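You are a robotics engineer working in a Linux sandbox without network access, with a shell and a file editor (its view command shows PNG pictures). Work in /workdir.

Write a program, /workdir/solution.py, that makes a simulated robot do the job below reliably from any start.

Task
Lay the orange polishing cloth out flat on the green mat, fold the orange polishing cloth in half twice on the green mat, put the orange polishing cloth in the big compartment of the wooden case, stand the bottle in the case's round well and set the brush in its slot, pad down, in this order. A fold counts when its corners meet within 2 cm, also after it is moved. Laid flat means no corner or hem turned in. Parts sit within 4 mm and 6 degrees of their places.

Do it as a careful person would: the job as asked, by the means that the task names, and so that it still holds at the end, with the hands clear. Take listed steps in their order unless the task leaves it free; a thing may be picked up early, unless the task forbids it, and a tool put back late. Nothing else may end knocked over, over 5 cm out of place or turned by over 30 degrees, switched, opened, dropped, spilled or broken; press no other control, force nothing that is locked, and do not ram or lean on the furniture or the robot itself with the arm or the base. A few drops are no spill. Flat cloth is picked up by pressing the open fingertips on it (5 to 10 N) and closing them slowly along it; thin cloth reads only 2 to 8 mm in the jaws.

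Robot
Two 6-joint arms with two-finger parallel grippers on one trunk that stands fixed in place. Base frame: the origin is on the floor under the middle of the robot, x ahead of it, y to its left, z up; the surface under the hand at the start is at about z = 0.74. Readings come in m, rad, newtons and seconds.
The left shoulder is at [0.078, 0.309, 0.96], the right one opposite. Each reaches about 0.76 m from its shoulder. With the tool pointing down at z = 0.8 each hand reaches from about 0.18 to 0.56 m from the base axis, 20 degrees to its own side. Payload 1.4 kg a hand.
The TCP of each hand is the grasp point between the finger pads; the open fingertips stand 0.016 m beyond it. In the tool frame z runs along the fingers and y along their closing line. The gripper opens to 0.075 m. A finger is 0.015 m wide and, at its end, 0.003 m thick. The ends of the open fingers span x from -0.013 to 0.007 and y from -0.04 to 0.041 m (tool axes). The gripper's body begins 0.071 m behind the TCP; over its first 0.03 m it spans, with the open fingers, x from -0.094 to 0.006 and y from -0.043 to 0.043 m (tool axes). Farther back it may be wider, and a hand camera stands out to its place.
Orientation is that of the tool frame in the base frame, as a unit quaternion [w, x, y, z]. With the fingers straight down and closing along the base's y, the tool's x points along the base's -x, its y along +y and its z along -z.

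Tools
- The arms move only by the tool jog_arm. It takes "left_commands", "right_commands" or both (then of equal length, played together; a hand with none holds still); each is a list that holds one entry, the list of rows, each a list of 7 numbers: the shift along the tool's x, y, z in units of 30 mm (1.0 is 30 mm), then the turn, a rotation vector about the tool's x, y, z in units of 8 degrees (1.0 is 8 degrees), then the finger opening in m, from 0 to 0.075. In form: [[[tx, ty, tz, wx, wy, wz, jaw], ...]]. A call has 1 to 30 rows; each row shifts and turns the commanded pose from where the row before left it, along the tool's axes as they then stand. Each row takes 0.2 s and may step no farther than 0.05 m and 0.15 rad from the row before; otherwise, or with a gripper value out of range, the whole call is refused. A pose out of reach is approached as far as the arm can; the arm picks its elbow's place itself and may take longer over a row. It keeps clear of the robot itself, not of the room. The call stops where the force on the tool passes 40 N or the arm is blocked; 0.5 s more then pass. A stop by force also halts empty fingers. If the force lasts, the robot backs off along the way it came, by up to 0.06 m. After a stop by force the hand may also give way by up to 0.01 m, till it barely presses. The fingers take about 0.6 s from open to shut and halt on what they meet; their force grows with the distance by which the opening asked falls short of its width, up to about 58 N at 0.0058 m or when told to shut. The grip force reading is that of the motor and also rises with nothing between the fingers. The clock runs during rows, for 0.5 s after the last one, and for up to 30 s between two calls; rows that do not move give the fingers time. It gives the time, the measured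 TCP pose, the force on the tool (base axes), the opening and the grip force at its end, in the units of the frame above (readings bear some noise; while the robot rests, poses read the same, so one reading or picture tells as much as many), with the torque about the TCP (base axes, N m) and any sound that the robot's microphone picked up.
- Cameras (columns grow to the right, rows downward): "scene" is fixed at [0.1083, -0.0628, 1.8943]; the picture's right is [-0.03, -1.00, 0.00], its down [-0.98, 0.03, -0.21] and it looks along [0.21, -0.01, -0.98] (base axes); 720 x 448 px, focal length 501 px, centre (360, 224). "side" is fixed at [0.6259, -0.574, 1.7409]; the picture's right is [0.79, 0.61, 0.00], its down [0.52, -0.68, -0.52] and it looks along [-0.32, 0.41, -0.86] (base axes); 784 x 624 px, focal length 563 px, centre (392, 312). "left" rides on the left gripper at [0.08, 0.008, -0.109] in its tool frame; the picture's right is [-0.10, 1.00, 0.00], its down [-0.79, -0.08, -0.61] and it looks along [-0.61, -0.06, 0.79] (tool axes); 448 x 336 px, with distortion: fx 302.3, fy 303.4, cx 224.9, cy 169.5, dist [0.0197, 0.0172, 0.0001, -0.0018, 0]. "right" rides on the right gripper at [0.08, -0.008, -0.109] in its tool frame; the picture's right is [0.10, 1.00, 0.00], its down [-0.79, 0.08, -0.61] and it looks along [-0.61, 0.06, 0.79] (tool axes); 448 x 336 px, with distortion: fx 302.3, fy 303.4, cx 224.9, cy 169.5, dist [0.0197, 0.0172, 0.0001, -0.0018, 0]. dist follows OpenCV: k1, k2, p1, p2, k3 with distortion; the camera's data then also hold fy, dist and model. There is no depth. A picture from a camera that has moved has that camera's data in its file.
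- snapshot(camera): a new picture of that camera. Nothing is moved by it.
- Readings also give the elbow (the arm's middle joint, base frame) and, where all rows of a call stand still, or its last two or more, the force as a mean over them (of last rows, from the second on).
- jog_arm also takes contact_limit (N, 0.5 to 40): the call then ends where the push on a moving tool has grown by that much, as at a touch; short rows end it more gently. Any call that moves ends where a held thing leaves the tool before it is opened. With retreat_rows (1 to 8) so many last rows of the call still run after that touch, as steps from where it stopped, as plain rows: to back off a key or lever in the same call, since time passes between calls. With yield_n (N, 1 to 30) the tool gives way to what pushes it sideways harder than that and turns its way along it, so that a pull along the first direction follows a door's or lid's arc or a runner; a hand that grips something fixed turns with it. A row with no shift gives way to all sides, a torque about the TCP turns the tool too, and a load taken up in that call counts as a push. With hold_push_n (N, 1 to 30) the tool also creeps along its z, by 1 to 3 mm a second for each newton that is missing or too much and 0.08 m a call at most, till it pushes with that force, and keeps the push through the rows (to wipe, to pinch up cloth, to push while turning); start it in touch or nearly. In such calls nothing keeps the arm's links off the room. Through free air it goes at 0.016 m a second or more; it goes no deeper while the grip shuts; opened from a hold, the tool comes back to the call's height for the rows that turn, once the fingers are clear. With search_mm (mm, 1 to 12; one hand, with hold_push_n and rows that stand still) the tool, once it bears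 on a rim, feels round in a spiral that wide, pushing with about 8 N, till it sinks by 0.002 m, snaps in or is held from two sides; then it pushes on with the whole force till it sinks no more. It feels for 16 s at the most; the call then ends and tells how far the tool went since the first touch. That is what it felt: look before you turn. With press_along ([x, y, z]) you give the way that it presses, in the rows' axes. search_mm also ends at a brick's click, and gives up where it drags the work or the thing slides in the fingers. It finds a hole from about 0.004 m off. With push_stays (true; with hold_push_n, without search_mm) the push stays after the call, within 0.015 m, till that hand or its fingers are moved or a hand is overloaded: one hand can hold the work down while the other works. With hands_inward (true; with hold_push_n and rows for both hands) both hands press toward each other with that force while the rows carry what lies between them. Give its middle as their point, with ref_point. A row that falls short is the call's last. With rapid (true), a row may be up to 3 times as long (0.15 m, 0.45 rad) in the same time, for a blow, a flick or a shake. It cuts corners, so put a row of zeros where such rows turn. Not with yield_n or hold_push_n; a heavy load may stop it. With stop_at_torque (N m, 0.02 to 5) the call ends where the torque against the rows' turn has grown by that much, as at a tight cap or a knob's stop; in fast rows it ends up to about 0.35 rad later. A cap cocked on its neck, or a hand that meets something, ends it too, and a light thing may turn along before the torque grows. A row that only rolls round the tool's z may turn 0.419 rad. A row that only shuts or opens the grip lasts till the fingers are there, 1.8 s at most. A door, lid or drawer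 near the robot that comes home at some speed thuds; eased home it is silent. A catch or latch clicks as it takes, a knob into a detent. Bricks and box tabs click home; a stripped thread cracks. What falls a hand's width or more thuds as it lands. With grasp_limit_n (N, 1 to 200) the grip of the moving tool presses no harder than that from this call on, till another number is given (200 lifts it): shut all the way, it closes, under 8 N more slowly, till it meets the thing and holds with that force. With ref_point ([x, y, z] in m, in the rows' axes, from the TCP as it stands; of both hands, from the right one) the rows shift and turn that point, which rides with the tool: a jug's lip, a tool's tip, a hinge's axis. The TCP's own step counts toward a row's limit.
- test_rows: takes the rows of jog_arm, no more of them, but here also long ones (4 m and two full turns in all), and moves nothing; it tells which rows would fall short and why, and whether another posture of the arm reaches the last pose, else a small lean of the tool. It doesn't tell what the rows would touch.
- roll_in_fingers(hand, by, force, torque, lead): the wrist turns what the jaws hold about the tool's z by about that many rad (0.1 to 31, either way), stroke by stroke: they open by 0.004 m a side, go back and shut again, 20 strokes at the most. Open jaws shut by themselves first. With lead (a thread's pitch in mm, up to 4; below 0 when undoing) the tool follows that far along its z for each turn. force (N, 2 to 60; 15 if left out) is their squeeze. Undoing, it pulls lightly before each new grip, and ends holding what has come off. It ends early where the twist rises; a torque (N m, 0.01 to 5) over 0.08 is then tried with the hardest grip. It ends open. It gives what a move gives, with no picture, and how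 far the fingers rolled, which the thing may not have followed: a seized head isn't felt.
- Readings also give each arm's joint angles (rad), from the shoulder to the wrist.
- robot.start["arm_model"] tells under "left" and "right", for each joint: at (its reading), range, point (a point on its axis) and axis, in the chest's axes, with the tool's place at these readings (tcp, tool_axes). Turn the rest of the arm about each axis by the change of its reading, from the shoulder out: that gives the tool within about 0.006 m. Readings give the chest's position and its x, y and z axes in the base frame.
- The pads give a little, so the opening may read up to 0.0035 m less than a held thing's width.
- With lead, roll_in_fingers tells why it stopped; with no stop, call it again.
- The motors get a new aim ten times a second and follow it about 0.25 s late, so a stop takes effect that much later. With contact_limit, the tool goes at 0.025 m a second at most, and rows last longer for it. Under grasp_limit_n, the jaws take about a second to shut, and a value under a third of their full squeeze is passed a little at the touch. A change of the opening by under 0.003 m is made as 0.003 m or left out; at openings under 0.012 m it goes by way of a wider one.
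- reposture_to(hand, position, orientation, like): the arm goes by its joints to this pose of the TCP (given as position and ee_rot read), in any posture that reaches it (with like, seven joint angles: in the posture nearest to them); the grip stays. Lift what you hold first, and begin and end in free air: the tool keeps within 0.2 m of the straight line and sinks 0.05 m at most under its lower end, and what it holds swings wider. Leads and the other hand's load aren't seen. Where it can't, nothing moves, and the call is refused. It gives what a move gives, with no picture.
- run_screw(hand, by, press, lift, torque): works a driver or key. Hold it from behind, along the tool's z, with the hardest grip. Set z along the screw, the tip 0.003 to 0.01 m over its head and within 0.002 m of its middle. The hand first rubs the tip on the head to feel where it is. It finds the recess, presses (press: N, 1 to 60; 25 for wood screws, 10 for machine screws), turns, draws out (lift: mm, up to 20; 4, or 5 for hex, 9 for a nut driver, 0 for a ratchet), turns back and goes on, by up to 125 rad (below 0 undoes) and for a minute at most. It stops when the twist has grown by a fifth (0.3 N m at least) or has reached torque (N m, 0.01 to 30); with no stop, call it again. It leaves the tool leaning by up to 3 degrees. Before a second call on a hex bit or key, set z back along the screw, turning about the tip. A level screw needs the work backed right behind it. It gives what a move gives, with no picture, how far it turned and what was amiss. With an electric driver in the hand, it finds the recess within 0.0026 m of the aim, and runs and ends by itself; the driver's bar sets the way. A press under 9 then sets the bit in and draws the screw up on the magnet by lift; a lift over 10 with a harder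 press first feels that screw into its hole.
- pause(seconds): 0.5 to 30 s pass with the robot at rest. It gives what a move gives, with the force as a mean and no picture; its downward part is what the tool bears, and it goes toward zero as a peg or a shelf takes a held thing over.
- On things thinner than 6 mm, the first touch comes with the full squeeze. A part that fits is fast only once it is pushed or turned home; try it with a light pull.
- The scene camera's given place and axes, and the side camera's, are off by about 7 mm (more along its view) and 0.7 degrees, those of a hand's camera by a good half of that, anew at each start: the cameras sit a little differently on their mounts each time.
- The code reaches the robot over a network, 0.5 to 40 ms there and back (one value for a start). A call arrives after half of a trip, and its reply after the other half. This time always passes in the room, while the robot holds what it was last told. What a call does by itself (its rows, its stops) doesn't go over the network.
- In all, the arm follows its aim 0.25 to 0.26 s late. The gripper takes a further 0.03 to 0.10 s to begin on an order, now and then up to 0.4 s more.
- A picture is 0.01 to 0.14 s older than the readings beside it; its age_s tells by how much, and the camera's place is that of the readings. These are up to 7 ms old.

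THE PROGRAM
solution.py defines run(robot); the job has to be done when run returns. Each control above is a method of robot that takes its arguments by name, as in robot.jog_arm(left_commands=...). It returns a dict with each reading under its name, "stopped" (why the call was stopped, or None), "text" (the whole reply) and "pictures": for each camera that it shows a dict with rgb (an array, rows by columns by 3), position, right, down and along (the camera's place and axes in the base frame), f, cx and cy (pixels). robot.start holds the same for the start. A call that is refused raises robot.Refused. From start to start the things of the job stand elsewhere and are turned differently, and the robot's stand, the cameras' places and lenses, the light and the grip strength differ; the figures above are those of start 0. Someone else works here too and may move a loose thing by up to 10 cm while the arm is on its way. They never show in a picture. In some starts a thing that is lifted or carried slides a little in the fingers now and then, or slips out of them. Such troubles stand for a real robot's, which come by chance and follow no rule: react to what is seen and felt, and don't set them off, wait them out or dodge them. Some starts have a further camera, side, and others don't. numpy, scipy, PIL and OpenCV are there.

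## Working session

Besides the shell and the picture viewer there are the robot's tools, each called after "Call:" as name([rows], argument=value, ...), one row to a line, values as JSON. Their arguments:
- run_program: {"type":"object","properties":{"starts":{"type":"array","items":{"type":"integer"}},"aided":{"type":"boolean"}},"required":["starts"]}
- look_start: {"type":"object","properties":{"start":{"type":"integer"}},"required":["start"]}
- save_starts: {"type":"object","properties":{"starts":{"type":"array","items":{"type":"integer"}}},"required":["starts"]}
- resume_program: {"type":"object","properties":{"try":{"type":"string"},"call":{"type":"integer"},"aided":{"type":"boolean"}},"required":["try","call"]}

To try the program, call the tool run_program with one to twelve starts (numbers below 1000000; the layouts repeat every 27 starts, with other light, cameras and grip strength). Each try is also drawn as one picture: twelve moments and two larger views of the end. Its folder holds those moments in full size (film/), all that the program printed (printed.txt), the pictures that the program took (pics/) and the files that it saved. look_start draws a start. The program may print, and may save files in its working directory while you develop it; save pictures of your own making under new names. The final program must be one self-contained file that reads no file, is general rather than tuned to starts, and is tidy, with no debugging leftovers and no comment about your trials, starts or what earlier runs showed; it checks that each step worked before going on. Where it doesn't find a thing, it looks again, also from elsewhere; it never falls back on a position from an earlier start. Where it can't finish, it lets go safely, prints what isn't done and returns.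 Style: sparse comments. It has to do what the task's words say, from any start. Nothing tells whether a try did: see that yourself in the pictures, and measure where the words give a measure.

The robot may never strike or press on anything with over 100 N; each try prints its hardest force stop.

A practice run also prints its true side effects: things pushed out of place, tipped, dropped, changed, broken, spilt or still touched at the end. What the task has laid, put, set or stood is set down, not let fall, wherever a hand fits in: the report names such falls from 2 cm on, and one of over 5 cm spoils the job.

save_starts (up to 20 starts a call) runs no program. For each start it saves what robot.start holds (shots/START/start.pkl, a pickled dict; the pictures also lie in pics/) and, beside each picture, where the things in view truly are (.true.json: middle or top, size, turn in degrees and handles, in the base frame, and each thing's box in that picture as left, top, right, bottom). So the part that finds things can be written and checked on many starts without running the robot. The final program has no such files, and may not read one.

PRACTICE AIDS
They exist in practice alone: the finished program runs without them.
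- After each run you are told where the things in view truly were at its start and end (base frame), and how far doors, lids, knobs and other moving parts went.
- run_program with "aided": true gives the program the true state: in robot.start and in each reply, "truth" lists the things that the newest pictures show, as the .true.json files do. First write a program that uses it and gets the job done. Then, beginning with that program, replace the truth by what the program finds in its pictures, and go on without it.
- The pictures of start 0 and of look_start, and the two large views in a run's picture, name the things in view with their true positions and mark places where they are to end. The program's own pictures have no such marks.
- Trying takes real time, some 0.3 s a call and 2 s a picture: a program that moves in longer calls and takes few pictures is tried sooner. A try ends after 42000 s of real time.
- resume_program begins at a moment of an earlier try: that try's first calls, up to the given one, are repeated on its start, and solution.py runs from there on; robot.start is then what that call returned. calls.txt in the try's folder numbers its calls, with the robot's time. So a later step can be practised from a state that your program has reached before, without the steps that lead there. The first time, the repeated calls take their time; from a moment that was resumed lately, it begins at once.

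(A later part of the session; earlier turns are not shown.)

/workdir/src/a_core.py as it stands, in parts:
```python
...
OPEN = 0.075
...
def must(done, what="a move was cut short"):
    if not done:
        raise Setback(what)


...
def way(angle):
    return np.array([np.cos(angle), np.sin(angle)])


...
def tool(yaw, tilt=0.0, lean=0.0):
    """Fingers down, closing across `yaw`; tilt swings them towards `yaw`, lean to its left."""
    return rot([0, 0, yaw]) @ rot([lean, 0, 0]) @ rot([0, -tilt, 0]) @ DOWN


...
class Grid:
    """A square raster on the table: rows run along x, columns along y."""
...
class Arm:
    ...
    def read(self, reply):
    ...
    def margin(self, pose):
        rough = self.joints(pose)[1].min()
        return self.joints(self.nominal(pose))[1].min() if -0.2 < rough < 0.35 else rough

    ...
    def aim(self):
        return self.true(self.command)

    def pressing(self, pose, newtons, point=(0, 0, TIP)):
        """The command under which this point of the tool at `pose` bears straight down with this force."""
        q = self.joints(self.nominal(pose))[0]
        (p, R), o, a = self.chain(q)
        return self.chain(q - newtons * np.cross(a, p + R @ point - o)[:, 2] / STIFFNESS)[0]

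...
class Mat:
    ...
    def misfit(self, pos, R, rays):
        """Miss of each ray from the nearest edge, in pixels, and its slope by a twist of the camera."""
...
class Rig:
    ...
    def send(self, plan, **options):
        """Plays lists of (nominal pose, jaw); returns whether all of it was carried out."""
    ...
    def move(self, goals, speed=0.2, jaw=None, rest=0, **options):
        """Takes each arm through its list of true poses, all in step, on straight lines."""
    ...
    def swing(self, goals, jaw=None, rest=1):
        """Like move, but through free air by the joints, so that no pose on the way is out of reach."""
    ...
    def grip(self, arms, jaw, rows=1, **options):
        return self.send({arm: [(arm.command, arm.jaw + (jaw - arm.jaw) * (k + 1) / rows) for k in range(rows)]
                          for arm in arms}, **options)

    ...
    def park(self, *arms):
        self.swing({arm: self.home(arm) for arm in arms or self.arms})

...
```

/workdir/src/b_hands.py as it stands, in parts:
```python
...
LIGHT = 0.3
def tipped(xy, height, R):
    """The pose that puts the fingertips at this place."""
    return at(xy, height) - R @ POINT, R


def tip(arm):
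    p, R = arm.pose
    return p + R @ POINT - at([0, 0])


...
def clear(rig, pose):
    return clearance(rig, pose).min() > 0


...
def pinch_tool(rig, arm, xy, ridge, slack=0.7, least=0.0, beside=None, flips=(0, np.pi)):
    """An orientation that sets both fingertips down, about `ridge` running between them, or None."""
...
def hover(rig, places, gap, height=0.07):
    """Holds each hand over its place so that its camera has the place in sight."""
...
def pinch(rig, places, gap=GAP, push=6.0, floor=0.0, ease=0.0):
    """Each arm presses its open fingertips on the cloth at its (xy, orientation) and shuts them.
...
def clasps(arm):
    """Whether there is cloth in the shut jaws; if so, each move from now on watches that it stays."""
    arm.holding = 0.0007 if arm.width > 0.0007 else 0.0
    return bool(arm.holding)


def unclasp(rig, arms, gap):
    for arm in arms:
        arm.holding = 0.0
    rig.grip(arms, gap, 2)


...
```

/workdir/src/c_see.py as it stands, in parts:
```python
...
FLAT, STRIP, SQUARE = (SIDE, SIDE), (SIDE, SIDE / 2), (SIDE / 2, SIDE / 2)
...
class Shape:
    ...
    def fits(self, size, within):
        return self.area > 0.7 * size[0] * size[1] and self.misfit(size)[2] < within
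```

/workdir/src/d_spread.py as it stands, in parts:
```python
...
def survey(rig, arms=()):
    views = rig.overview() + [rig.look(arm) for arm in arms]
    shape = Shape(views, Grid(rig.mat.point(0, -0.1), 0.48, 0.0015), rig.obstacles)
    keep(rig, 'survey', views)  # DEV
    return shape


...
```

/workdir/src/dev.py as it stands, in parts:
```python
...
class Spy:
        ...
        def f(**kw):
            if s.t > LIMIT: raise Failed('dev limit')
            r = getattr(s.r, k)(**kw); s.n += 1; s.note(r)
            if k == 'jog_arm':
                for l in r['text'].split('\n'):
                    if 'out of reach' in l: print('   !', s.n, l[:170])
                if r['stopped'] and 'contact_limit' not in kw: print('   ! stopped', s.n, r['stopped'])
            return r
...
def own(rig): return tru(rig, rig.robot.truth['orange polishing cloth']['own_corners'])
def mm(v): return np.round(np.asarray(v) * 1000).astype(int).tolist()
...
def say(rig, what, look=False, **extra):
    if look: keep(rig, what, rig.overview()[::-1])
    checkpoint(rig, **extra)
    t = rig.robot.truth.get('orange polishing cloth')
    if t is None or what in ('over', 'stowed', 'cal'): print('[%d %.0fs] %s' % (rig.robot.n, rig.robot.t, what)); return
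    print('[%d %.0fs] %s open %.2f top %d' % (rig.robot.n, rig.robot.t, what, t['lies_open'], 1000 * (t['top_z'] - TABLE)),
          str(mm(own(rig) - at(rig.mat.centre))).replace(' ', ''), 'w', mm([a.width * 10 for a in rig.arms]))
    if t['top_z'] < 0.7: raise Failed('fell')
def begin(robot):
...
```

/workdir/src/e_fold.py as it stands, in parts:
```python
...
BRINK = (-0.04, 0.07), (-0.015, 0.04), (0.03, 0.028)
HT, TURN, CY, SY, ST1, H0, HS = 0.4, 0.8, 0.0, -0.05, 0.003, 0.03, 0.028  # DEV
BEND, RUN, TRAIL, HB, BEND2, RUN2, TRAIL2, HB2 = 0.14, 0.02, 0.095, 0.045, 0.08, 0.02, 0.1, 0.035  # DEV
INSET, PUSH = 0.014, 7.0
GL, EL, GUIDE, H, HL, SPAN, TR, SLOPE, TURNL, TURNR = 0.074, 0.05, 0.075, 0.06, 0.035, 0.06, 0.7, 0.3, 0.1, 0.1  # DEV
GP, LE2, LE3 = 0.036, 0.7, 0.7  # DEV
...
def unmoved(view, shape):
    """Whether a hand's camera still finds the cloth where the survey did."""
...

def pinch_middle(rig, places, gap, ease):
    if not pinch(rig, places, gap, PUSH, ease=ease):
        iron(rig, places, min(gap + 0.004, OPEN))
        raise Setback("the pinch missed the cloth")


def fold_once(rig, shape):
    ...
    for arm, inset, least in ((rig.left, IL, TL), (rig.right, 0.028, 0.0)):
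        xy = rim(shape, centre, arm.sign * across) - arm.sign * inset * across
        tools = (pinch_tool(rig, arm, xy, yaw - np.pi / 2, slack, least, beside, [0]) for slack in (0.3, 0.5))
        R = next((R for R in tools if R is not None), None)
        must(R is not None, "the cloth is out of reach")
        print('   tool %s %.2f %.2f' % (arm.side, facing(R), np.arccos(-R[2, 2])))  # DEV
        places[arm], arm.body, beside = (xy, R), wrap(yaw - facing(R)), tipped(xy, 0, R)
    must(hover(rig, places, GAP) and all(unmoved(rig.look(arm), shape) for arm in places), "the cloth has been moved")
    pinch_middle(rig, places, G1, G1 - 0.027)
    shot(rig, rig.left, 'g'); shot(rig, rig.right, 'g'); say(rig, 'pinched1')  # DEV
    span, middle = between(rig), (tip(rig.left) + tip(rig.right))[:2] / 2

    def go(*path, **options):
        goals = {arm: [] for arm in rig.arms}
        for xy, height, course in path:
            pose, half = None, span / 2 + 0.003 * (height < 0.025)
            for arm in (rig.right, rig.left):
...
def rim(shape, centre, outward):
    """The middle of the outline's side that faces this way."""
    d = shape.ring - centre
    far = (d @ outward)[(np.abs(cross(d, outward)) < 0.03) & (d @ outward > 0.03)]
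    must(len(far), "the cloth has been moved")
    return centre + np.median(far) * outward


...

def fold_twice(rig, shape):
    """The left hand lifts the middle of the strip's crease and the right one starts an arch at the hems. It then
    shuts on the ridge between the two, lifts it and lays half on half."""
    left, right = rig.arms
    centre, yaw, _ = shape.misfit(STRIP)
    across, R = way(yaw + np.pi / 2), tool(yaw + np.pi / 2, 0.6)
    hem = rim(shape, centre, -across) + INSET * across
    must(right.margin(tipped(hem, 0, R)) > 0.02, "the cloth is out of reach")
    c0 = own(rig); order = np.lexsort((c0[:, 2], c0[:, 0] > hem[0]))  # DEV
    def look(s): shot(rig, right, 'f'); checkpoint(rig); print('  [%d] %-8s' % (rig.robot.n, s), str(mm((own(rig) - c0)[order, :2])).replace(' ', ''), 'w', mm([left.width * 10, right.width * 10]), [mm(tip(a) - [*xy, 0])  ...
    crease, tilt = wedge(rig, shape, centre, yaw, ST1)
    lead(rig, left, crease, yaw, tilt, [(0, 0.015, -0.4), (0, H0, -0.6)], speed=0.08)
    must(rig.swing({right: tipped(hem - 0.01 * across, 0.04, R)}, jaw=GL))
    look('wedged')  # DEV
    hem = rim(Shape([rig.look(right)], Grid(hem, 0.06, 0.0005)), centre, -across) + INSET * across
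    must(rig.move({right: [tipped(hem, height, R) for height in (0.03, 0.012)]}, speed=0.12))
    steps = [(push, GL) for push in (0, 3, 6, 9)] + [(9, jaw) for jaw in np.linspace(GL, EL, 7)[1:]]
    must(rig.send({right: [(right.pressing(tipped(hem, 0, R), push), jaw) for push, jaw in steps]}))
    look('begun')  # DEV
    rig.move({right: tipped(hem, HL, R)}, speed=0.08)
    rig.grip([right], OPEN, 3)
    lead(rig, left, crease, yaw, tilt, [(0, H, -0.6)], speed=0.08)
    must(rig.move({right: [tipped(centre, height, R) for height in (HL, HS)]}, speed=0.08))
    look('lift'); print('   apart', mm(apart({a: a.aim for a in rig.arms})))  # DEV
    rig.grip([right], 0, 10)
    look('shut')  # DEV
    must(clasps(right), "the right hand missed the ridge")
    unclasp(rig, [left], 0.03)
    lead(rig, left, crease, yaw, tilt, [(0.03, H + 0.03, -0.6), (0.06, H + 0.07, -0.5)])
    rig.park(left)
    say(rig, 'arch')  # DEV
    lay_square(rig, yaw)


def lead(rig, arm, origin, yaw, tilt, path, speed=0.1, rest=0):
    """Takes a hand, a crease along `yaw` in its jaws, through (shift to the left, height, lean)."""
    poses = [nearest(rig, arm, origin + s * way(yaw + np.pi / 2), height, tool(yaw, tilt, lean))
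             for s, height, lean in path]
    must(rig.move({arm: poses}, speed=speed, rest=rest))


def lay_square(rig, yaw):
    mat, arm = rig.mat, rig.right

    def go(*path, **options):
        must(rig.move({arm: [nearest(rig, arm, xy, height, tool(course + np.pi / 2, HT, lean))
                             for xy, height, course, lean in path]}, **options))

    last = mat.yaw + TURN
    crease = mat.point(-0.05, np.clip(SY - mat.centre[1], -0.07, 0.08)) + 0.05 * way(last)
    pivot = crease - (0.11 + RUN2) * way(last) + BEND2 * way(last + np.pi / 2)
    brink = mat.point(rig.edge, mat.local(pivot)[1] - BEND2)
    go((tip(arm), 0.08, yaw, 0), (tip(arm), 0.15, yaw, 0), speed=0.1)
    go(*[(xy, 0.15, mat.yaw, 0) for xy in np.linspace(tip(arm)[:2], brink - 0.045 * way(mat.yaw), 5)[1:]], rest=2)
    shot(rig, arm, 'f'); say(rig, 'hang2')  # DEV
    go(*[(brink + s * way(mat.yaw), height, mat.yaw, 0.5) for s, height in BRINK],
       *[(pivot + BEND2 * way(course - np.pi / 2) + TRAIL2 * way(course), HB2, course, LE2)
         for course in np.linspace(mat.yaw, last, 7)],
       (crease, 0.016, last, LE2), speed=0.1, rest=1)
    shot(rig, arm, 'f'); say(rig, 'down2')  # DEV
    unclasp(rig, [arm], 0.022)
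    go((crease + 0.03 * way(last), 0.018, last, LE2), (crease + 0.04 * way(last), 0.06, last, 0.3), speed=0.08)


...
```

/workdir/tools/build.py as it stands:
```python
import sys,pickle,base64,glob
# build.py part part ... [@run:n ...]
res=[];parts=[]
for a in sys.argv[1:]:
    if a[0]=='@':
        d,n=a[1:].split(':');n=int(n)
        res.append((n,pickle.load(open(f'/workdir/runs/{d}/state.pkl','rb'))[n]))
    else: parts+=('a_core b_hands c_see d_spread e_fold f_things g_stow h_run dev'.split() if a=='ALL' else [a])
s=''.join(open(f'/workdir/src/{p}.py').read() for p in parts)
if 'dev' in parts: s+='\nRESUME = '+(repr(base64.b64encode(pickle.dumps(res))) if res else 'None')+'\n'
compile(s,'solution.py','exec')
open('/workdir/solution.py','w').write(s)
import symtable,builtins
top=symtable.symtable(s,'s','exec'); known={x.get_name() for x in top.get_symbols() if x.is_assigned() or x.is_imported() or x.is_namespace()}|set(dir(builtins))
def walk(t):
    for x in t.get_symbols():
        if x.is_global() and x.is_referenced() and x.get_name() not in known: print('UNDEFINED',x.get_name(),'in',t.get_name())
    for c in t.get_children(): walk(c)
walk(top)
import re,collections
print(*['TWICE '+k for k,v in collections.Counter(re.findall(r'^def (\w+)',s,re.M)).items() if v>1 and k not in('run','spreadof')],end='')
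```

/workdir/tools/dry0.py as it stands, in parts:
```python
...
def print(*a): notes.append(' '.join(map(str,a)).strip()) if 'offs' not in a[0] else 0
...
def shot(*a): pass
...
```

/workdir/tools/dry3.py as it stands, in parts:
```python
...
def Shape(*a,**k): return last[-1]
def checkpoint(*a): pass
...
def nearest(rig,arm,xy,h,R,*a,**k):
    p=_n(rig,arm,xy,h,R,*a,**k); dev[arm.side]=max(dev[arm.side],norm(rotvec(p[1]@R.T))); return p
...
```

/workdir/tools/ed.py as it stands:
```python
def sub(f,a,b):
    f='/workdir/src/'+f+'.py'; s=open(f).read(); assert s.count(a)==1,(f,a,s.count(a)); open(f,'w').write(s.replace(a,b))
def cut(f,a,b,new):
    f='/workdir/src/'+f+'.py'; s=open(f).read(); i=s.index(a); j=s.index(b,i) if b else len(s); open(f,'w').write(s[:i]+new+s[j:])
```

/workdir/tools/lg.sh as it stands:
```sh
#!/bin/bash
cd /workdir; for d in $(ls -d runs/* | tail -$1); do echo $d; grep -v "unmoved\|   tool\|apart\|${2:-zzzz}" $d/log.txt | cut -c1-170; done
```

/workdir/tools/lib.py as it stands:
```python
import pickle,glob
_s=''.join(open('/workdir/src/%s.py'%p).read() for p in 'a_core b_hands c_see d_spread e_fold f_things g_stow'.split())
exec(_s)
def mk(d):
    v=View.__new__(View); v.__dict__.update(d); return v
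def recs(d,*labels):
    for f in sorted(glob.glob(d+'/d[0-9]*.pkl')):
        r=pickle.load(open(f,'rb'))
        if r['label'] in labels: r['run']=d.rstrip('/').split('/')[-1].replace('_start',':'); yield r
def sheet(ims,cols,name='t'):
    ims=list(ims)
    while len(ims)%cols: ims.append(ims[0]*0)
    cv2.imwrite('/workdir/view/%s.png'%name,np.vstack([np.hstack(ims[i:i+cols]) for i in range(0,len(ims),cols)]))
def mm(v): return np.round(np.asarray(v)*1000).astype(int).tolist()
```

Call:
resume_program(try="129_start0", call=140, aided=true)

```text
start 0: the program ran to its end; ended at 297 s after 37 calls; force stops 0; side effects: none; picture: runs/134_start0/film.png
truly, at the start (base frame, m): orange polishing cloth middle [0.447, -0.444, 0.756], its own corners [[0.411, -0.342, 0.741], [0.452, -0.416, 0.741], [0.53, -0.51, 0.741], [0.487, -0.414, 0.741]], 26% lying open; green mat top [0.475, -0.155, 0.74], turned -90.0 degrees; big compartment of the wooden case top [0.435, 0.198, 0.75], turned -90.0 degrees; cleaner bottle middle [0.5, 0.435, 0.789], turned -43.0 degrees; record brush middle [0.399, 0.332, 0.76], turned -81.0 degrees; cleaning job tray middle [0.435, 0.21, 0.747], turned -90.0 degrees; wooden case middle [0.435, 0.168, 0.758], turned -90.0 degrees
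truly, at the end (base frame, m): orange polishing cloth middle [0.396, -0.079, 0.747], its own corners [[0.411, -0.154, 0.744], [0.404, -0.15, 0.741], [0.283, -0.112, 0.741], [0.309, -0.114, 0.753]], 32% lying open; green mat top [0.475, -0.155, 0.74], turned -90.0 degrees; big compartment of the wooden case top [0.435, 0.198, 0.75], turned -90.0 degrees; cleaner bottle middle [0.5, 0.435, 0.789], turned -43.0 degrees; record brush middle [0.399, 0.332, 0.76], turned -81.0 degrees; cleaning job tray middle [0.435, 0.21, 0.747], turned -90.0 degrees; wooden case middle [0.435, 0.168, 0.758], turned -90.0 degrees
```

```bash
cd /workdir; tools/lg.sh 1 'hang\|pinched'; S=0.3 G=1 python3 tools/fp.py f,survey 5 380 134_start0
```

```text
runs/134_start0
[147 239s] shut tilt 0.20 open 0.49 top 16 [[-117,41,6],[138,56,6],[139,59,1],[-115,43,4]] w [19, 251]
  [150] wedged   [[-3,2],[-4,8],[0,-1],[-2,0]] w [19, 741] [[-1, 2, 28], [0, -8, 42]]
  [154] begun    [[12,-6],[10,0],[-14,-12],[-17,-11]] w [19, 483] [[-1, 2, 28], [-1, -2, 1]]
  [159] lift     [[1,16],[-1,22],[-8,12],[-10,13]] w [19, 749] [[-2, 2, 56], [-5, 45, 31]]
  [161] shut     [[9,26],[8,31],[-13,22],[-15,23]] w [19, 19] [[-2, 2, 56], [-4, 45, 29]]
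[164 274s] arch open 0.41 top 61 [[-105,62,7],[125,78,5],[127,81,1],[-103,64,5]] w [300, 19]
[170 286s] down2 open 0.30 top 36 [[-66,2,3],[-71,6,1],[-192,43,1],[-166,42,13]] w [300, 19]
[177 297s] fold_twice [108, 61, 31] open 0.32 top 33 [[-64,1,4],[-71,5,1],[-192,43,1],[-166,41,13]] w [239, 251]
   spread 135/135 extents [202, 145] yaw 0.35
```

View /workdir/view/t.png

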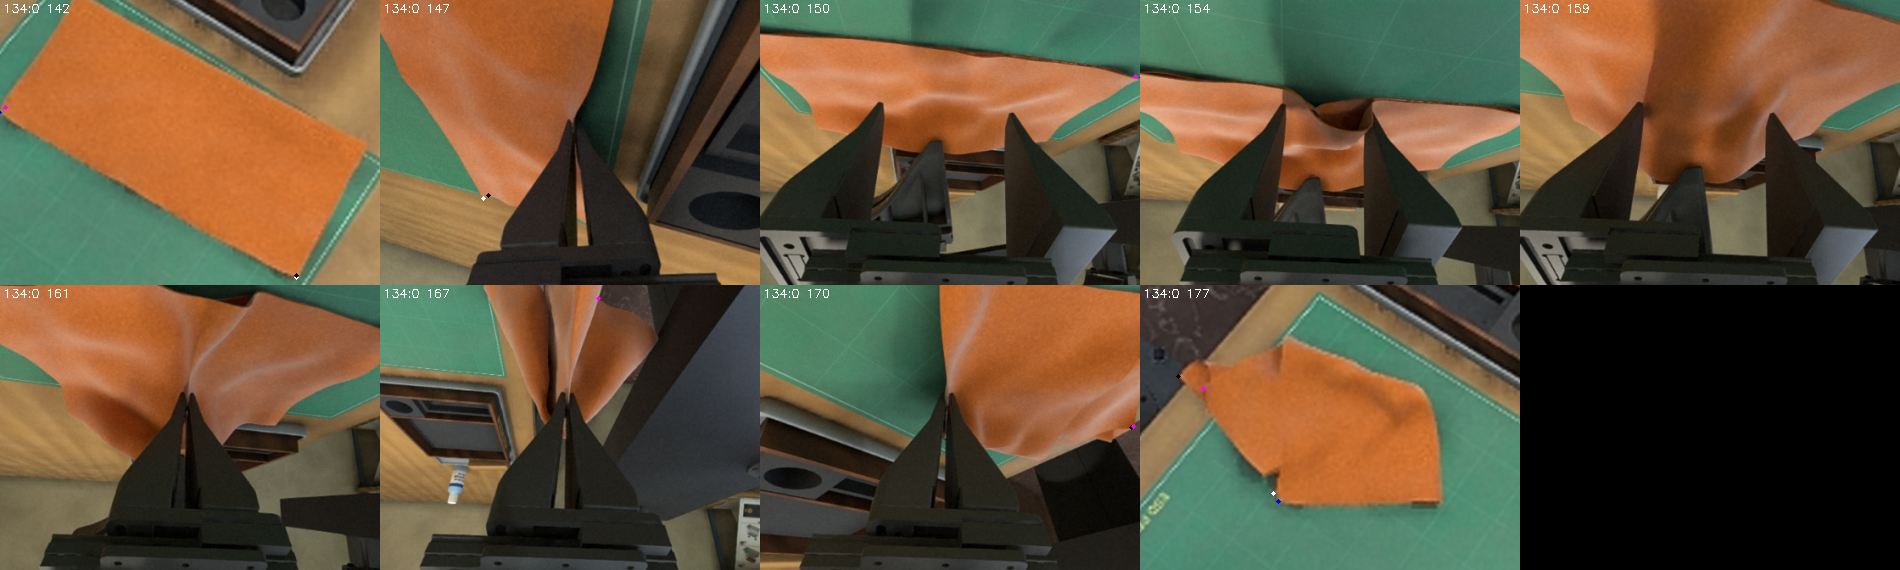

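```bash
cd /workdir && cat > src/exp61.py <<'EOF'
def main(robot):
    global LIMIT
    LIMIT = 3000
    rig = begin(robot)
    shape = survey(rig)
    left, right = rig.arms
    centre, yaw, _ = shape.misfit(STRIP)
    across, R = way(yaw + np.pi / 2), tool(yaw + np.pi / 2, 0.3)
    hem = rim(shape, centre, -across) + 0.058 * across
    c0 = own(rig); order = np.lexsort((c0[:, 2], c0[:, 0] > hem[0]))
    def look(s): shot(rig, right, 'f'); shot(rig, left, 'f'); checkpoint(rig); print('  [%d] %-8s' % (rig.robot.n, s), str(mm((own(rig) - c0)[order, :2])).replace(' ', ''), 'w', mm([left.width * 10, right.width * 10]), mm(tip(right) - [*hem, 0]))
    rig.swing({right: tipped(hem, 0.04, R), left: nearest(rig, left, centre + 0.13 * across, 0.08, tool(yaw - np.pi / 2, 0.5))}, jaw=GL)
    must(rig.move({right: [tipped(hem, height, R) for height in (0.03, 0.012)]}, speed=0.12))
    def bear(steps): rig.send({right: [(right.pressing(tipped(hem, 0, R), push), jaw) for push, jaw in steps]})
    bear([(push, GL) for push in (0, 3, 6, 9)] + [(9, jaw) for jaw in np.linspace(GL, 0.05, 7)[1:]]); look('50')
    bear([(9, jaw) for jaw in np.linspace(0.05, 0.034, 5)[1:]]); look('34')
    bear([(9, jaw) for jaw in np.linspace(0.034, 0.018, 5)[1:]]); look('18')
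    bear([(LIGHT, jaw) for jaw in (0.018, 0.018, 0.012, 0.006, 0)]); look('0')
    rig.move({right: tipped(hem, 0.06, R)}, speed=0.1); look('up')
EOF
python3 tools/build.py ALL exp61 @129_start0:140 @131_start1:140 @132_start8:170 @133_start5:269
```

```text
(no output)
```

Call:
resume_program(try="129_start0", call=140, aided=true)

```text
start 0: the program ran to its end; ended at 251 s after 19 calls; force stops 0; side effects: care cloth is still touched; picture: runs/135_start0/film.png
truly, at the start (base frame, m): orange polishing cloth middle [0.447, -0.444, 0.756], its own corners [[0.411, -0.342, 0.741], [0.452, -0.416, 0.741], [0.53, -0.51, 0.741], [0.487, -0.414, 0.741]], 26% lying open; green mat top [0.475, -0.155, 0.74], turned -90.0 degrees; big compartment of the wooden case top [0.435, 0.198, 0.75], turned -90.0 degrees; cleaner bottle middle [0.5, 0.435, 0.789], turned -43.0 degrees; record brush middle [0.399, 0.332, 0.76], turned -81.0 degrees; cleaning job tray middle [0.435, 0.21, 0.747], turned -90.0 degrees; wooden case middle [0.435, 0.168, 0.758], turned -90.0 degrees
truly, at the end (base frame, m): orange polishing cloth middle [0.48, -0.056, 0.768], its own corners [[0.417, -0.121, 0.747], [0.554, -0.116, 0.743], [0.551, -0.114, 0.741], [0.419, -0.117, 0.745]], 30% lying open; green mat top [0.475, -0.155, 0.74], turned -90.0 degrees; big compartment of the wooden case top [0.435, 0.198, 0.75], turned -90.0 degrees; cleaner bottle middle [0.5, 0.435, 0.789], turned -43.0 degrees; record brush middle [0.399, 0.332, 0.76], turned -81.0 degrees; wooden case middle [0.435, 0.168, 0.758], turned -90.0 degrees; cleaning job tray middle [0.435, 0.21, 0.747], turned -90.0 degrees
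```

```bash
cd /workdir && sed -i 's/+ 0.058 \* across/+ 0.014 * across/' src/exp61.py && python3 tools/build.py ALL exp61 @129_start0:140 @131_start1:140 @132_start8:170 @133_start5:269
```

```text
(no output)
```

Call:
resume_program(try="129_start0", call=140, aided=true)

```text
start 0: the program ran to its end; ended at 246 s after 19 calls; force stops 0; side effects: care cloth is still touched; picture: runs/136_start0/film.png
truly, at the start (base frame, m): orange polishing cloth middle [0.447, -0.444, 0.756], its own corners [[0.411, -0.342, 0.741], [0.452, -0.416, 0.741], [0.53, -0.51, 0.741], [0.487, -0.414, 0.741]], 26% lying open; green mat top [0.475, -0.155, 0.74], turned -90.0 degrees; big compartment of the wooden case top [0.435, 0.198, 0.75], turned -90.0 degrees; cleaner bottle middle [0.5, 0.435, 0.789], turned -43.0 degrees; record brush middle [0.399, 0.332, 0.76], turned -81.0 degrees; cleaning job tray middle [0.435, 0.21, 0.747], turned -90.0 degrees; wooden case middle [0.435, 0.168, 0.758], turned -90.0 degrees
truly, at the end (base frame, m): orange polishing cloth middle [0.483, -0.069, 0.766], its own corners [[0.447, -0.153, 0.742], [0.556, -0.129, 0.741], [0.575, -0.12, 0.741], [0.443, -0.144, 0.741]], 36% lying open; green mat top [0.475, -0.155, 0.74], turned -90.0 degrees; big compartment of the wooden case top [0.435, 0.198, 0.75], turned -90.0 degrees; cleaner bottle middle [0.5, 0.435, 0.789], turned -43.0 degrees; record brush middle [0.399, 0.332, 0.76], turned -81.0 degrees; wooden case middle [0.435, 0.168, 0.758], turned -90.0 degrees; cleaning job tray middle [0.435, 0.21, 0.747], turned -90.0 degrees
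```

```bash
cd /workdir; tools/lg.sh 2 'hang\|pinched'; python3 tools/fp.py f 10 200 135_start0 136_start0
```

```text
runs/135_start0
  [147] 50       [[13,-2],[13,0],[-13,-3],[-13,-3]] w [745, 502] [-3, -2, 1]
  [150] 34       [[21,-2],[21,1],[-22,-4],[-22,-4]] w [745, 319] [-3, -2, 1]
  [153] 18       [[34,-6],[35,-4],[-33,-11],[-34,-12]] w [745, 167] [-3, -1, 1]
  [156] 0        [[36,-4],[36,-1],[-37,-11],[-36,-9]] w [745, 27] [-1, 1, 3]
  [159] up       [[56,0],[55,4],[-63,-16],[-61,-14]] w [745, 27] [-3, -1, 54]
runs/136_start0
  [147] 50       [[17,-11],[18,-10],[-10,-8],[-11,-9]] w [745, 486] [0, -2, 1]
  [150] 34       [[31,-17],[31,-16],[-19,-14],[-20,-15]] w [745, 327] [0, -1, 1]
  [153] 18       [[45,-22],[42,-20],[-24,-19],[-27,-21]] w [745, 167] [1, -1, 1]
  [156] 0        [[53,-29],[60,-30],[-24,-19],[-37,-22]] w [745, 27] [0, 0, 3]
  [159] up       [[80,-27],[85,-28],[-39,-22],[-59,-27]] w [745, 27] [-2, -2, 54]
```

View /workdir/view/t.png

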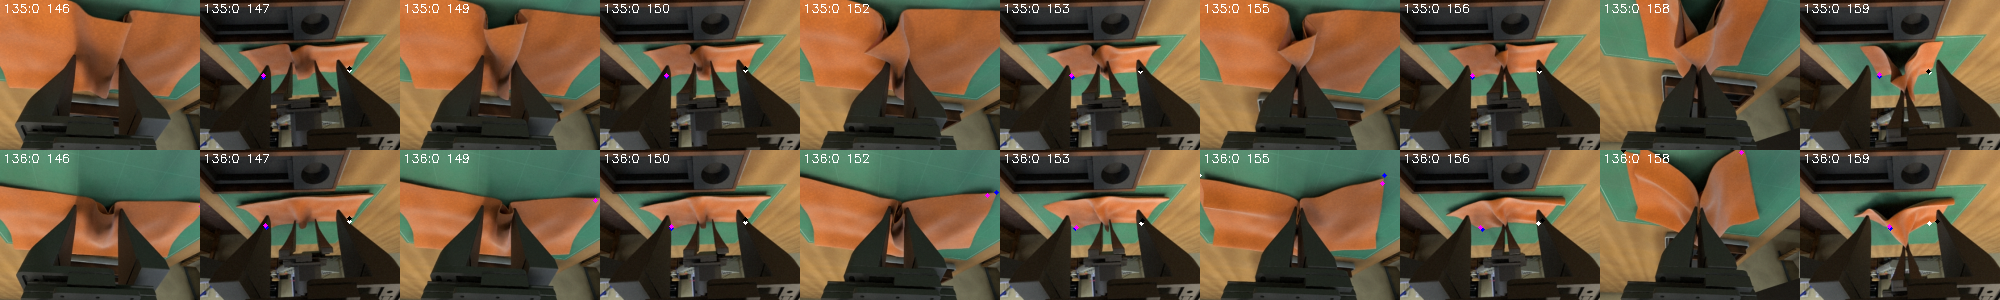

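```bash
cd /workdir && mkdir -p src_bak_136 && cp src/[a-h]_*.py src_bak_136/ && cat > /tmp/e.py <<'EOF'
exec(open('tools/ed.py').read())
E='e_fold'
cut(E,'def fold_twice','def lead(','''def fold_twice(rig, shape):
    """The left hand gathers the middle of the strip, both layers, lifts it and lays half on half."""
    arm = rig.left
    centre, yaw, _ = min((shape.misfit(STRIP), shape.misfit(STRIP[::-1])), key=lambda f: f[2])
    yaw -= np.pi / 2 * shape.fits(STRIP, 0.03)
    R = pinch_tool(rig, arm, centre, yaw, 0.0, HT, flips=[0])
    must(R is not None, "the cloth is out of reach")
    places = {arm: (centre - OFF * way(yaw), R)}
    must(hover(rig, places, OPEN) and unmoved(rig.look(arm), shape), "the cloth has been moved")
    c0 = own(rig); order = np.lexsort((c0[:, 2], (c0[:, :2] - centre) @ way(yaw + np.pi / 2) > 0))  # DEV
    pinch_middle(rig, places, GL, EL, P2)
    shot(rig, arm, 'f'); checkpoint(rig); print('  [%d] pinched2' % rig.robot.n, str(mm((own(rig) - c0)[order, :2])).replace(' ', ''), 'w', mm(arm.width * 10), mm(tip(arm) - [*places[arm][0], 0]))  # DEV
    lay_square(rig, yaw, np.arccos(-R[2, 2]))


''')
sub(E,'''def pinch_middle(rig, places, gap, ease):
    if not pinch(rig, places, gap, PUSH, ease=ease):''','''def pinch_middle(rig, places, gap, ease, push):
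    if not pinch(rig, places, gap, push, ease=ease):''')
sub(E,'G1 - 0.027)','G1 - 0.027, PUSH)')
sub(E,'''def lay_square(rig, yaw):
    mat, arm = rig.mat, rig.right''','''def lay_square(rig, yaw, tilt):
    mat, arm = rig.mat, rig.left''')
sub(E,'tool(course + np.pi / 2, HT, lean))','tool(course - np.pi / 2, tilt, -lean))')
sub(E,'''    go((tip(arm), 0.08, yaw, 0), (tip(arm), 0.15, yaw, 0), speed=0.1)''','''    go((tip(arm), 0.08, yaw + np.pi / 2, 0), (tip(arm), 0.15, yaw + np.pi / 2, 0), speed=0.1)''')
sub(E,'''0.074, 0.05, 0.075,''','''0.074, 0.018, 0.075,''')
sub(E,'''HT, TURN, CY, SY, ST1, H0, HS = 0.4,''','''P2, OFF = 9.0, 0.003  # DEV
HT, TURN, CY, SY, ST1, H0, HS = 0.3,''')
sub(E,'0.08, 0.02, 0.1, 0.035','0.08, 0.03, 0.085, 0.03')
sub(E,'(0.11 + RUN2)','(0.09 + RUN2)')
sub(E,'+ 0.05 * way(last)','+ 0.03 * way(last)')
sub(E,'''(crease + 0.03 * way(last), 0.018, last, LE2), (crease + 0.04 * way(last), 0.06, last, 0.3)''','''(crease + 0.045 * way(last), 0.02, last, LE2), (crease + 0.055 * way(last), 0.06, last, 0.3)''')
EOF
python3 /tmp/e.py; python3 tools/build.py ALL exp60 @129_start0:140 @131_start1:140 @132_start8:170 @133_start5:269
```

```text
(no output)
```

Call:
resume_program(try="129_start0", call=140, aided=true)

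```text
start 0: the program ran to its end; ended at 266 s after 22 calls; force stops 0; side effects: none; picture: runs/137_start0/film.png
truly, at the start (base frame, m): orange polishing cloth middle [0.447, -0.444, 0.756], its own corners [[0.411, -0.342, 0.741], [0.452, -0.416, 0.741], [0.53, -0.51, 0.741], [0.487, -0.414, 0.741]], 26% lying open; green mat top [0.475, -0.155, 0.74], turned -90.0 degrees; big compartment of the wooden case top [0.435, 0.198, 0.75], turned -90.0 degrees; cleaner bottle middle [0.5, 0.435, 0.789], turned -43.0 degrees; record brush middle [0.399, 0.332, 0.76], turned -81.0 degrees; cleaning job tray middle [0.435, 0.21, 0.747], turned -90.0 degrees; wooden case middle [0.435, 0.168, 0.758], turned -90.0 degrees
truly, at the end (base frame, m): orange polishing cloth middle [0.425, -0.083, 0.744], its own corners [[0.443, -0.168, 0.741], [0.428, -0.16, 0.741], [0.429, -0.159, 0.742], [0.389, -0.168, 0.748]], 31% lying open; green mat top [0.475, -0.155, 0.74], turned -90.0 degrees; big compartment of the wooden case top [0.435, 0.198, 0.75], turned -90.0 degrees; cleaner bottle middle [0.5, 0.435, 0.789], turned -43.0 degrees; record brush middle [0.399, 0.332, 0.76], turned -81.0 degrees; cleaning job tray middle [0.435, 0.21, 0.747], turned -90.0 degrees; wooden case middle [0.435, 0.168, 0.758], turned -90.0 degrees
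```

Call:
resume_program(try="131_start1", call=140, aided=true)

```text
start 1: the program ran to its end; ended at 244 s after 14 calls; force stops 0; side effects: none; picture: runs/138_start1/film.png
truly, at the start (base frame, m): orange polishing cloth middle [0.497, -0.466, 0.757], its own corners [[0.425, -0.378, 0.741], [0.483, -0.442, 0.741], [0.597, -0.46, 0.741], [0.466, -0.53, 0.741]], 27% lying open; green mat top [0.525, -0.155, 0.74], turned -90.0 degrees; big compartment of the wooden case top [0.485, 0.198, 0.75], turned -90.0 degrees; cleaner bottle middle [0.554, 0.421, 0.789], turned 162.0 degrees; record brush middle [0.449, 0.332, 0.76], turned -81.0 degrees; cleaning job tray middle [0.485, 0.21, 0.747], turned -90.0 degrees; wooden case middle [0.485, 0.168, 0.758], turned -90.0 degrees
truly, at the end (base frame, m): orange polishing cloth middle [0.515, -0.066, 0.743], its own corners [[0.394, -0.14, 0.741], [0.392, -0.116, 0.741], [0.648, -0.114, 0.741], [0.647, -0.114, 0.744]], 50% lying open; green mat top [0.525, -0.155, 0.74], turned -90.0 degrees; big compartment of the wooden case top [0.485, 0.198, 0.75], turned -90.0 degrees; cleaner bottle middle [0.554, 0.421, 0.789], turned 162.0 degrees; record brush middle [0.449, 0.332, 0.76], turned -81.0 degrees; cleaning job tray middle [0.485, 0.21, 0.747], turned -90.0 degrees; wooden case middle [0.485, 0.168, 0.758], turned -90.0 degrees
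truly, parts that move: channel one fader slides from 0 (shut) to 70 (open) mm: 0 at the start, 0 to 0 on the way, 0 at the end
```

Call:
resume_program(try="132_start8", call=170, aided=true)

```text
start 8: the program ran to its end; ended at 320 s after 22 calls; force stops 0; side effects: none; picture: runs/139_start8/film.png
truly, at the start (base frame, m): orange polishing cloth middle [0.462, -0.385, 0.754], its own corners [[0.44, -0.281, 0.741], [0.469, -0.356, 0.741], [0.56, -0.476, 0.741], [0.374, -0.395, 0.741]], 35% lying open; green mat top [0.425, -0.055, 0.74], turned -90.0 degrees; big compartment of the wooden case top [0.385, 0.298, 0.75], turned -90.0 degrees; cleaner bottle middle [0.453, 0.543, 0.789], turned -13.0 degrees; record brush middle [0.349, 0.432, 0.76], turned -81.0 degrees; cleaning job tray middle [0.385, 0.31, 0.747], turned -90.0 degrees; wooden case middle [0.385, 0.268, 0.758], turned -90.0 degrees
truly, at the end (base frame, m): orange polishing cloth middle [0.376, -0.064, 0.749], its own corners [[0.384, -0.146, 0.743], [0.377, -0.138, 0.743], [0.35, -0.156, 0.741], [0.381, -0.136, 0.741]], 29% lying open; green mat top [0.425, -0.055, 0.74], turned -90.0 degrees; big compartment of the wooden case top [0.385, 0.298, 0.75], turned -90.0 degrees; cleaner bottle middle [0.453, 0.543, 0.789], turned -13.0 degrees; record brush middle [0.349, 0.432, 0.76], turned -81.0 degrees; cleaning job tray middle [0.385, 0.31, 0.747], turned -90.0 degrees; wooden case middle [0.385, 0.268, 0.758], turned -90.0 degrees; channel one fader middle [0.384, -0.697, 0.789], slid to 0.0 (shut 0.0, open 0.07); channel two fader middle [0.381, -0.728, 0.789], slid to 0.008 (shut 0.0, open 0.07); channel three fader middle [0.366, -0.755,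 0.789], slid to 0.004 (shut 0.0, open 0.07); channel four fader middle [0.351, -0.781, 0.789], slid to 0.0 (shut 0.0, open 0.07); channel five fader middle [0.347, -0.812, 0.789], slid to 0.008 (shut 0.0, open 0.07)
truly, parts that move: channel one fader slides from 0 (shut) to 70 (open) mm: 0 at the start, 0 to 0 on the way, 0 at the end; channel two fader slides from 0 (shut) to 70 (open) mm: 8 at the start, 8 to 8 on the way, 8 at the end; channel three fader slides from 0 (shut) to 70 (open) mm: 4 at the start, 4 to 4 on the way, 4 at the end; channel four fader slides from 0 (shut) to 70 (open) mm: 0 at the start, 0 to 0 on the way, 0 at the end; channel five fader slides from 0 (shut) to 70 (open) mm: 8 at the start, 8 to 8 on the way, 8 at the end
```

Call:
resume_program(try="133_start5", call=269, aided=true)

```text
start 5: the program ran to its end; ended at 489 s after 22 calls; force stops 0; side effects: none; picture: runs/140_start5/film.png
truly, at the start (base frame, m): orange polishing cloth middle [0.467, -0.252, 0.757], its own corners [[0.46, -0.149, 0.741], [0.478, -0.227, 0.741], [0.525, -0.346, 0.741], [0.504, -0.221, 0.75]], 23% lying open; green mat top [0.475, 0.045, 0.74], turned -90.0 degrees; big compartment of the wooden case top [0.435, 0.398, 0.75], turned -90.0 degrees; cleaner bottle middle [0.495, 0.646, 0.789], turned -20.0 degrees; record brush middle [0.399, 0.532, 0.76], turned -81.0 degrees; cleaning job tray middle [0.435, 0.41, 0.747], turned -90.0 degrees; wooden case middle [0.435, 0.368, 0.758], turned -90.0 degrees
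truly, at the end (base frame, m): orange polishing cloth middle [0.434, -0.038, 0.748], its own corners [[0.451, -0.117, 0.744], [0.469, -0.086, 0.741], [0.464, -0.117, 0.745], [0.437, -0.116, 0.741]], 26% lying open; green mat top [0.475, 0.045, 0.74], turned -90.0 degrees; big compartment of the wooden case top [0.435, 0.398, 0.75], turned -90.0 degrees; cleaner bottle middle [0.495, 0.646, 0.789], turned -20.0 degrees; record brush middle [0.399, 0.532, 0.76], turned -81.0 degrees; cleaning job tray middle [0.435, 0.41, 0.747], turned -90.0 degrees; wooden case middle [0.435, 0.368, 0.758], turned -90.0 degrees; channel one fader middle [0.435, -0.597, 0.789], slid to 0.0 (shut 0.0, open 0.07); channel two fader middle [0.431, -0.628, 0.789], slid to 0.008 (shut 0.0, open 0.07); channel three fader middle [0.416, -0.655, 0.789], slid to 0.004 (shut 0.0, open 0.07); channel four fader middle [0.401, -0.681, 0.789], slid to 0.0 (shut 0.0, open 0.07); channel five fader middle [0.397, -0.712, 0.789], slid to 0.008 (shut 0.0, open 0.07); channel six fader middle [0.382, -0.738, 0.789], slid to 0.004 (shut 0.0, open 0.07); effect fader middle [0.367, -0.764, 0.789], slid to 0.0 (shut 0.0, open 0.07); group fader middle [0.354, -0.796, 0.789], slid to 0.0 (shut 0.0, open 0.07); mixer effect mute button middle [0.385, -0.79, 0.787], slid to -0.0 (shut 0.0, open 0.002)
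truly, parts that move: channel one fader slides from 0 (shut) to 70 (open) mm: 0 at the start, 0 to 0 on the way, 0 at the end; channel two fader slides from 0 (shut) to 70 (open) mm: 8 at the start, 8 to 8 on the way, 8 at the end; channel three fader slides from 0 (shut) to 70 (open) mm: 4 at the start, 4 to 4 on the way, 4 at the end; channel four fader slides from 0 (shut) to 70 (open) mm: 0 at the start, 0 to 0 on the way, 0 at the end; channel five fader slides from 0 (shut) to 70 (open) mm: 8 at the start, 8 to 8 on the way, 8 at the end; channel six fader slides from 0 (shut) to 70 (open) mm: 4 at the start, 4 to 4 on the way, 4 at the end; effect fader slides from 0 (shut) to 70 (open) mm: 0 at the start, 0 to 0 on the way, 0 at the end; group fader slides from 0 (shut) to 70 (open) mm: 0 at the start, 0 to 0 on the way, 0 at the end
```

```bash
cd /workdir; tools/lg.sh 4 'down2'; S=0.3 python3 tools/fp.py f,survey 5 300 137_* 138_* 139_* 140_*
```

```text
runs/137_start0
  [150] pinched2 [[11,5],[37,-5],[-32,1],[-31,2]] w 23 [-2, 4, 10]
[153 250s] hang2 open 0.09 top 179 [[-245,-80,58],[-221,-65,50],[-231,-66,51],[-255,-45,22]] w [23, 251]
[162 266s] fold_twice [92, 88, 22] open 0.31 top 20 [[-32,-13,1],[-47,-5,1],[-46,-4,2],[-86,-13,8]] w [247, 251]
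   spread 54/54 extents [159, 144] yaw -0.66
runs/138_start1
  setback fold_twice the cloth is out of reach
[146 240s] fold_twice [74, 7, 71] open 0.50 top 21 [[-131,16,1],[-133,40,1],[123,40,1],[122,40,4]] w [234, 257]
   spread 256/256 extents [256, 127] yaw 0.08
  setback fold_twice the cloth is out of reach
[150 242s] fold_twice [74, 7, 71] open 0.50 top 21 [[-131,16,1],[-133,40,1],[123,40,1],[122,40,4]] w [234, 257]
   spread 256/256 extents [256, 127] yaw 0.08
  setback fold_twice the cloth is out of reach
[154 244s] fold_twice [77, 7, 71] open 0.50 top 21 [[-131,16,1],[-133,40,1],[123,40,1],[122,40,4]] w [234, 257]
   spread 256/256 extents [256, 127] yaw 0.08
runs/139_start8
  [180] pinched2 [[34,1],[30,2],[-32,2],[-18,-4]] w 22 [-2, 2, 11]
[183 304s] hang2 open 0.11 top 177 [[-239,-147,50],[-241,-139,52],[-212,-153,37],[-217,-152,62]] w [22, 248]
[192 320s] fold_twice [100, 127, 14] open 0.29 top 28 [[-41,-91,3],[-48,-83,3],[-75,-101,1],[-44,-81,1]] w [251, 248]
   spread 37/37 extents [149, 126] yaw -0.73
runs/140_start5
  [279] pinched2 [[42,-7],[40,-8],[-74,-49],[-83,-40]] w 27 [-3, -1, 8]
[282 473s] hang2 open 0.12 top 187 [[-246,-244,75],[-176,-214,93],[-217,-249,81],[-224,-228,65]] w [27, 256]
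[291 489s] fold_twice [99, 122, 12] open 0.26 top 31 [[-24,-162,4],[-6,-131,1],[-11,-162,5],[-38,-161,1]] w [245, 256]
   spread 44/44 extents [127, 140] yaw -0.52
```

View /workdir/view/t.png

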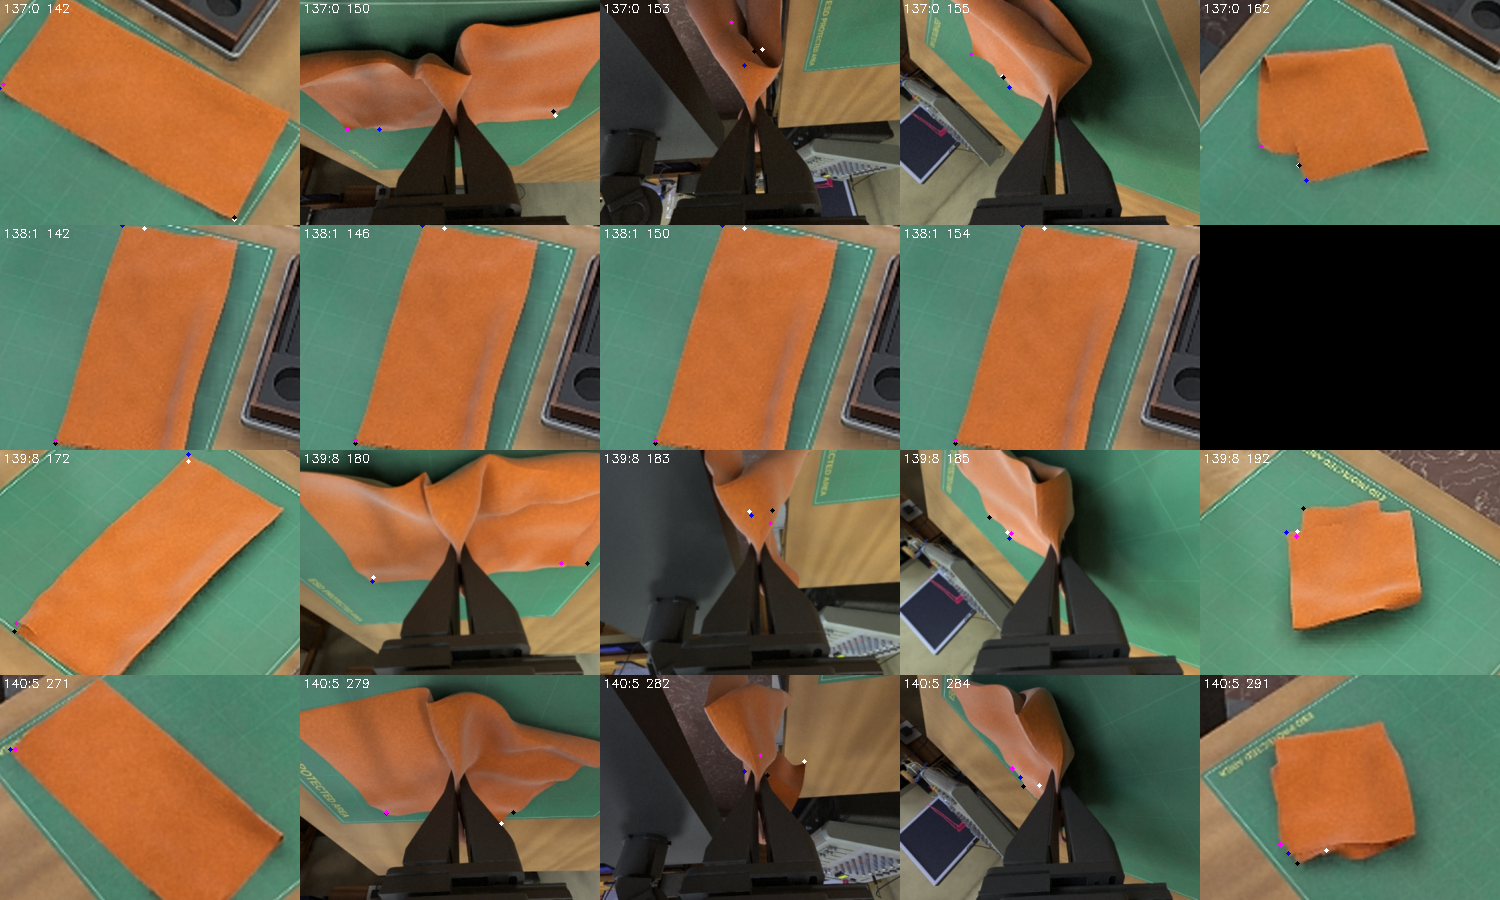

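```bash
cd /workdir && cp src/e_fold.py /tmp/e_fold_single.py && cp src_bak_136/e_fold.py src/ && cat > /tmp/e.py <<'EOF'
exec(open('tools/ed.py').read())
E='e_fold'
sub(E,'def fold_twice(','def fold_twice_b(')
sub(E,'[(0, 0.015, -0.4), (0, H0, -0.6)]','[(0, 0.015, -0.5), (0, 0.04, -0.9), (0, H, -1.2)]')
sub(E,'''    lead(rig, left, crease, yaw, tilt, [(0, H, -0.6)], speed=0.08)
''','')
sub(E,'[(0.03, H + 0.03, -0.6), (0.06, H + 0.07, -0.5)]','[(0.04, H + 0.02, -1.1), (0.06, H + 0.07, -0.5)]')
sub(E,'def lead(','''def fold_twice(rig, shape):
    """The left hand lifts the middle of the strip's crease and the right one starts an arch at the hems. It then
    shuts on the ridge between the two, lifts it and lays half on half."""
    left, right = rig.arms
    centre, yaw, _ = shape.misfit(STRIP)
    across = way(yaw + np.pi / 2)

    def place(arm, shape):
        xy = rim(shape, centre, arm.sign * across) - arm.sign * (INSET if arm is right else IC) * across
        tools = [tool(yaw - arm.sign * np.pi / 2, tilt) for tilt in np.arange(0.6, 0.29, -0.02)]
        return xy, next((R for R in tools if clear(rig, tipped(xy, 0, R))), tools[-1])

    def bear(*steps):
        must(rig.send({arm: [(arm.pressing(tipped(xy, 0, R), push), jaw) for push, jaw in own]
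                       for (arm, (xy, R)), own in zip(places.items(), steps)}))

    places = {arm: place(arm, shape) for arm in rig.arms}
    must(all(arm.margin(tipped(xy, 0, R)) > 0.02 for arm, (xy, R) in places.items()), "the cloth is out of reach")
    left.jaw, right.jaw = G2, GL
    must(rig.swing({arm: tipped(xy, 0.04, R) for arm, (xy, R) in places.items()}))
    view = rig.look(right)
    must(unmoved(view, shape), "the cloth has been moved")
    places[right] = place(right, Shape([view], Grid(places[right][0], 0.06, 0.0005)))
    crease = places[left][0]
    c0 = own(rig); order = np.lexsort((c0[:, 2], c0[:, 0] > centre[0]))  # DEV
    def look(s): shot(rig, right, 'f'); checkpoint(rig); print('  [%d] %-8s' % (rig.robot.n, s), str(mm((own(rig) - c0)[order, :2])).replace(' ', ''), 'w', mm([left.width * 10, right.width * 10]), [mm(tip(a) - [*xy, 0]) for a, (xy, R) in places.items()])  # DEV
    must(rig.move({arm: [tipped(xy, h, R) for h in (0.03, 0.012)] for arm, (xy, R) in places.items()}, speed=0.12))
    bear([(push, G2) for push in (0, 2, 5, 7)], [(push, GL) for push in (0, 3, 6, 9)])
    shot(rig, left, 'f')  # DEV
    bear([(7, jaw) for jaw in np.linspace(G2, 0.014, 7)[1:]] + [(LIGHT, jaw) for jaw in (0.014, 0.014, 0.014, 0.007, 0)],
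         [(9, jaw) for jaw in np.linspace(GL, EL, 7)[1:]])
    shot(rig, left, 'f'); look('begun')  # DEV
    rig.move({arm: tipped(xy, HL, R) for arm, (xy, R) in places.items()}, speed=0.08)
    must(clasps(left), "the pinch missed the cloth")
    rig.grip([right], OPEN, 3)
    must(rig.move({left: nearest(rig, left, crease, H, tool(yaw - np.pi / 2, TR))}, speed=0.08))
    must(rig.move({right: [tipped(crease - SPAN * across, height, tool(yaw + np.pi / 2, 0.65))
                           for height in (HL, HS)]}, speed=0.08))
    look('lift')  # DEV
    rig.grip([right], 0, 10)
    look('shut')  # DEV
    must(clasps(right), "the right hand missed the ridge")
    unclasp(rig, [left], 0.03)
    must(rig.move({left: [tipped(crease + s * across, height, left.aim[1])
                          for s, height in ((0.03, 0.075), (0.06, 0.12))]}, speed=0.1))
    rig.park(left)
    say(rig, 'arch')  # DEV
    lay_square(rig, yaw)


def lead(''')
sub(E,'HT, TURN, CY,','G2, IC = 0.046, 0.005  # DEV\nHT, TURN, CY,')
sub(E,'0.06, 0.035, 0.06, 0.7','0.06, 0.035, 0.064, 0.7')
sub(E,'0.03, 0.028  # DEV','0.03, 0.03  # DEV')
EOF
python3 /tmp/e.py; echo "@129_start0:140 @131_start1:140 @132_start8:170 @133_start5:269" > tools/strip.txt; python3 tools/build.py ALL exp60 $(cat tools/strip.txt); echo 'fold_twice = fold_twice_b; HS = 0.022' > src/vb.py
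```

```text
(no output)
```

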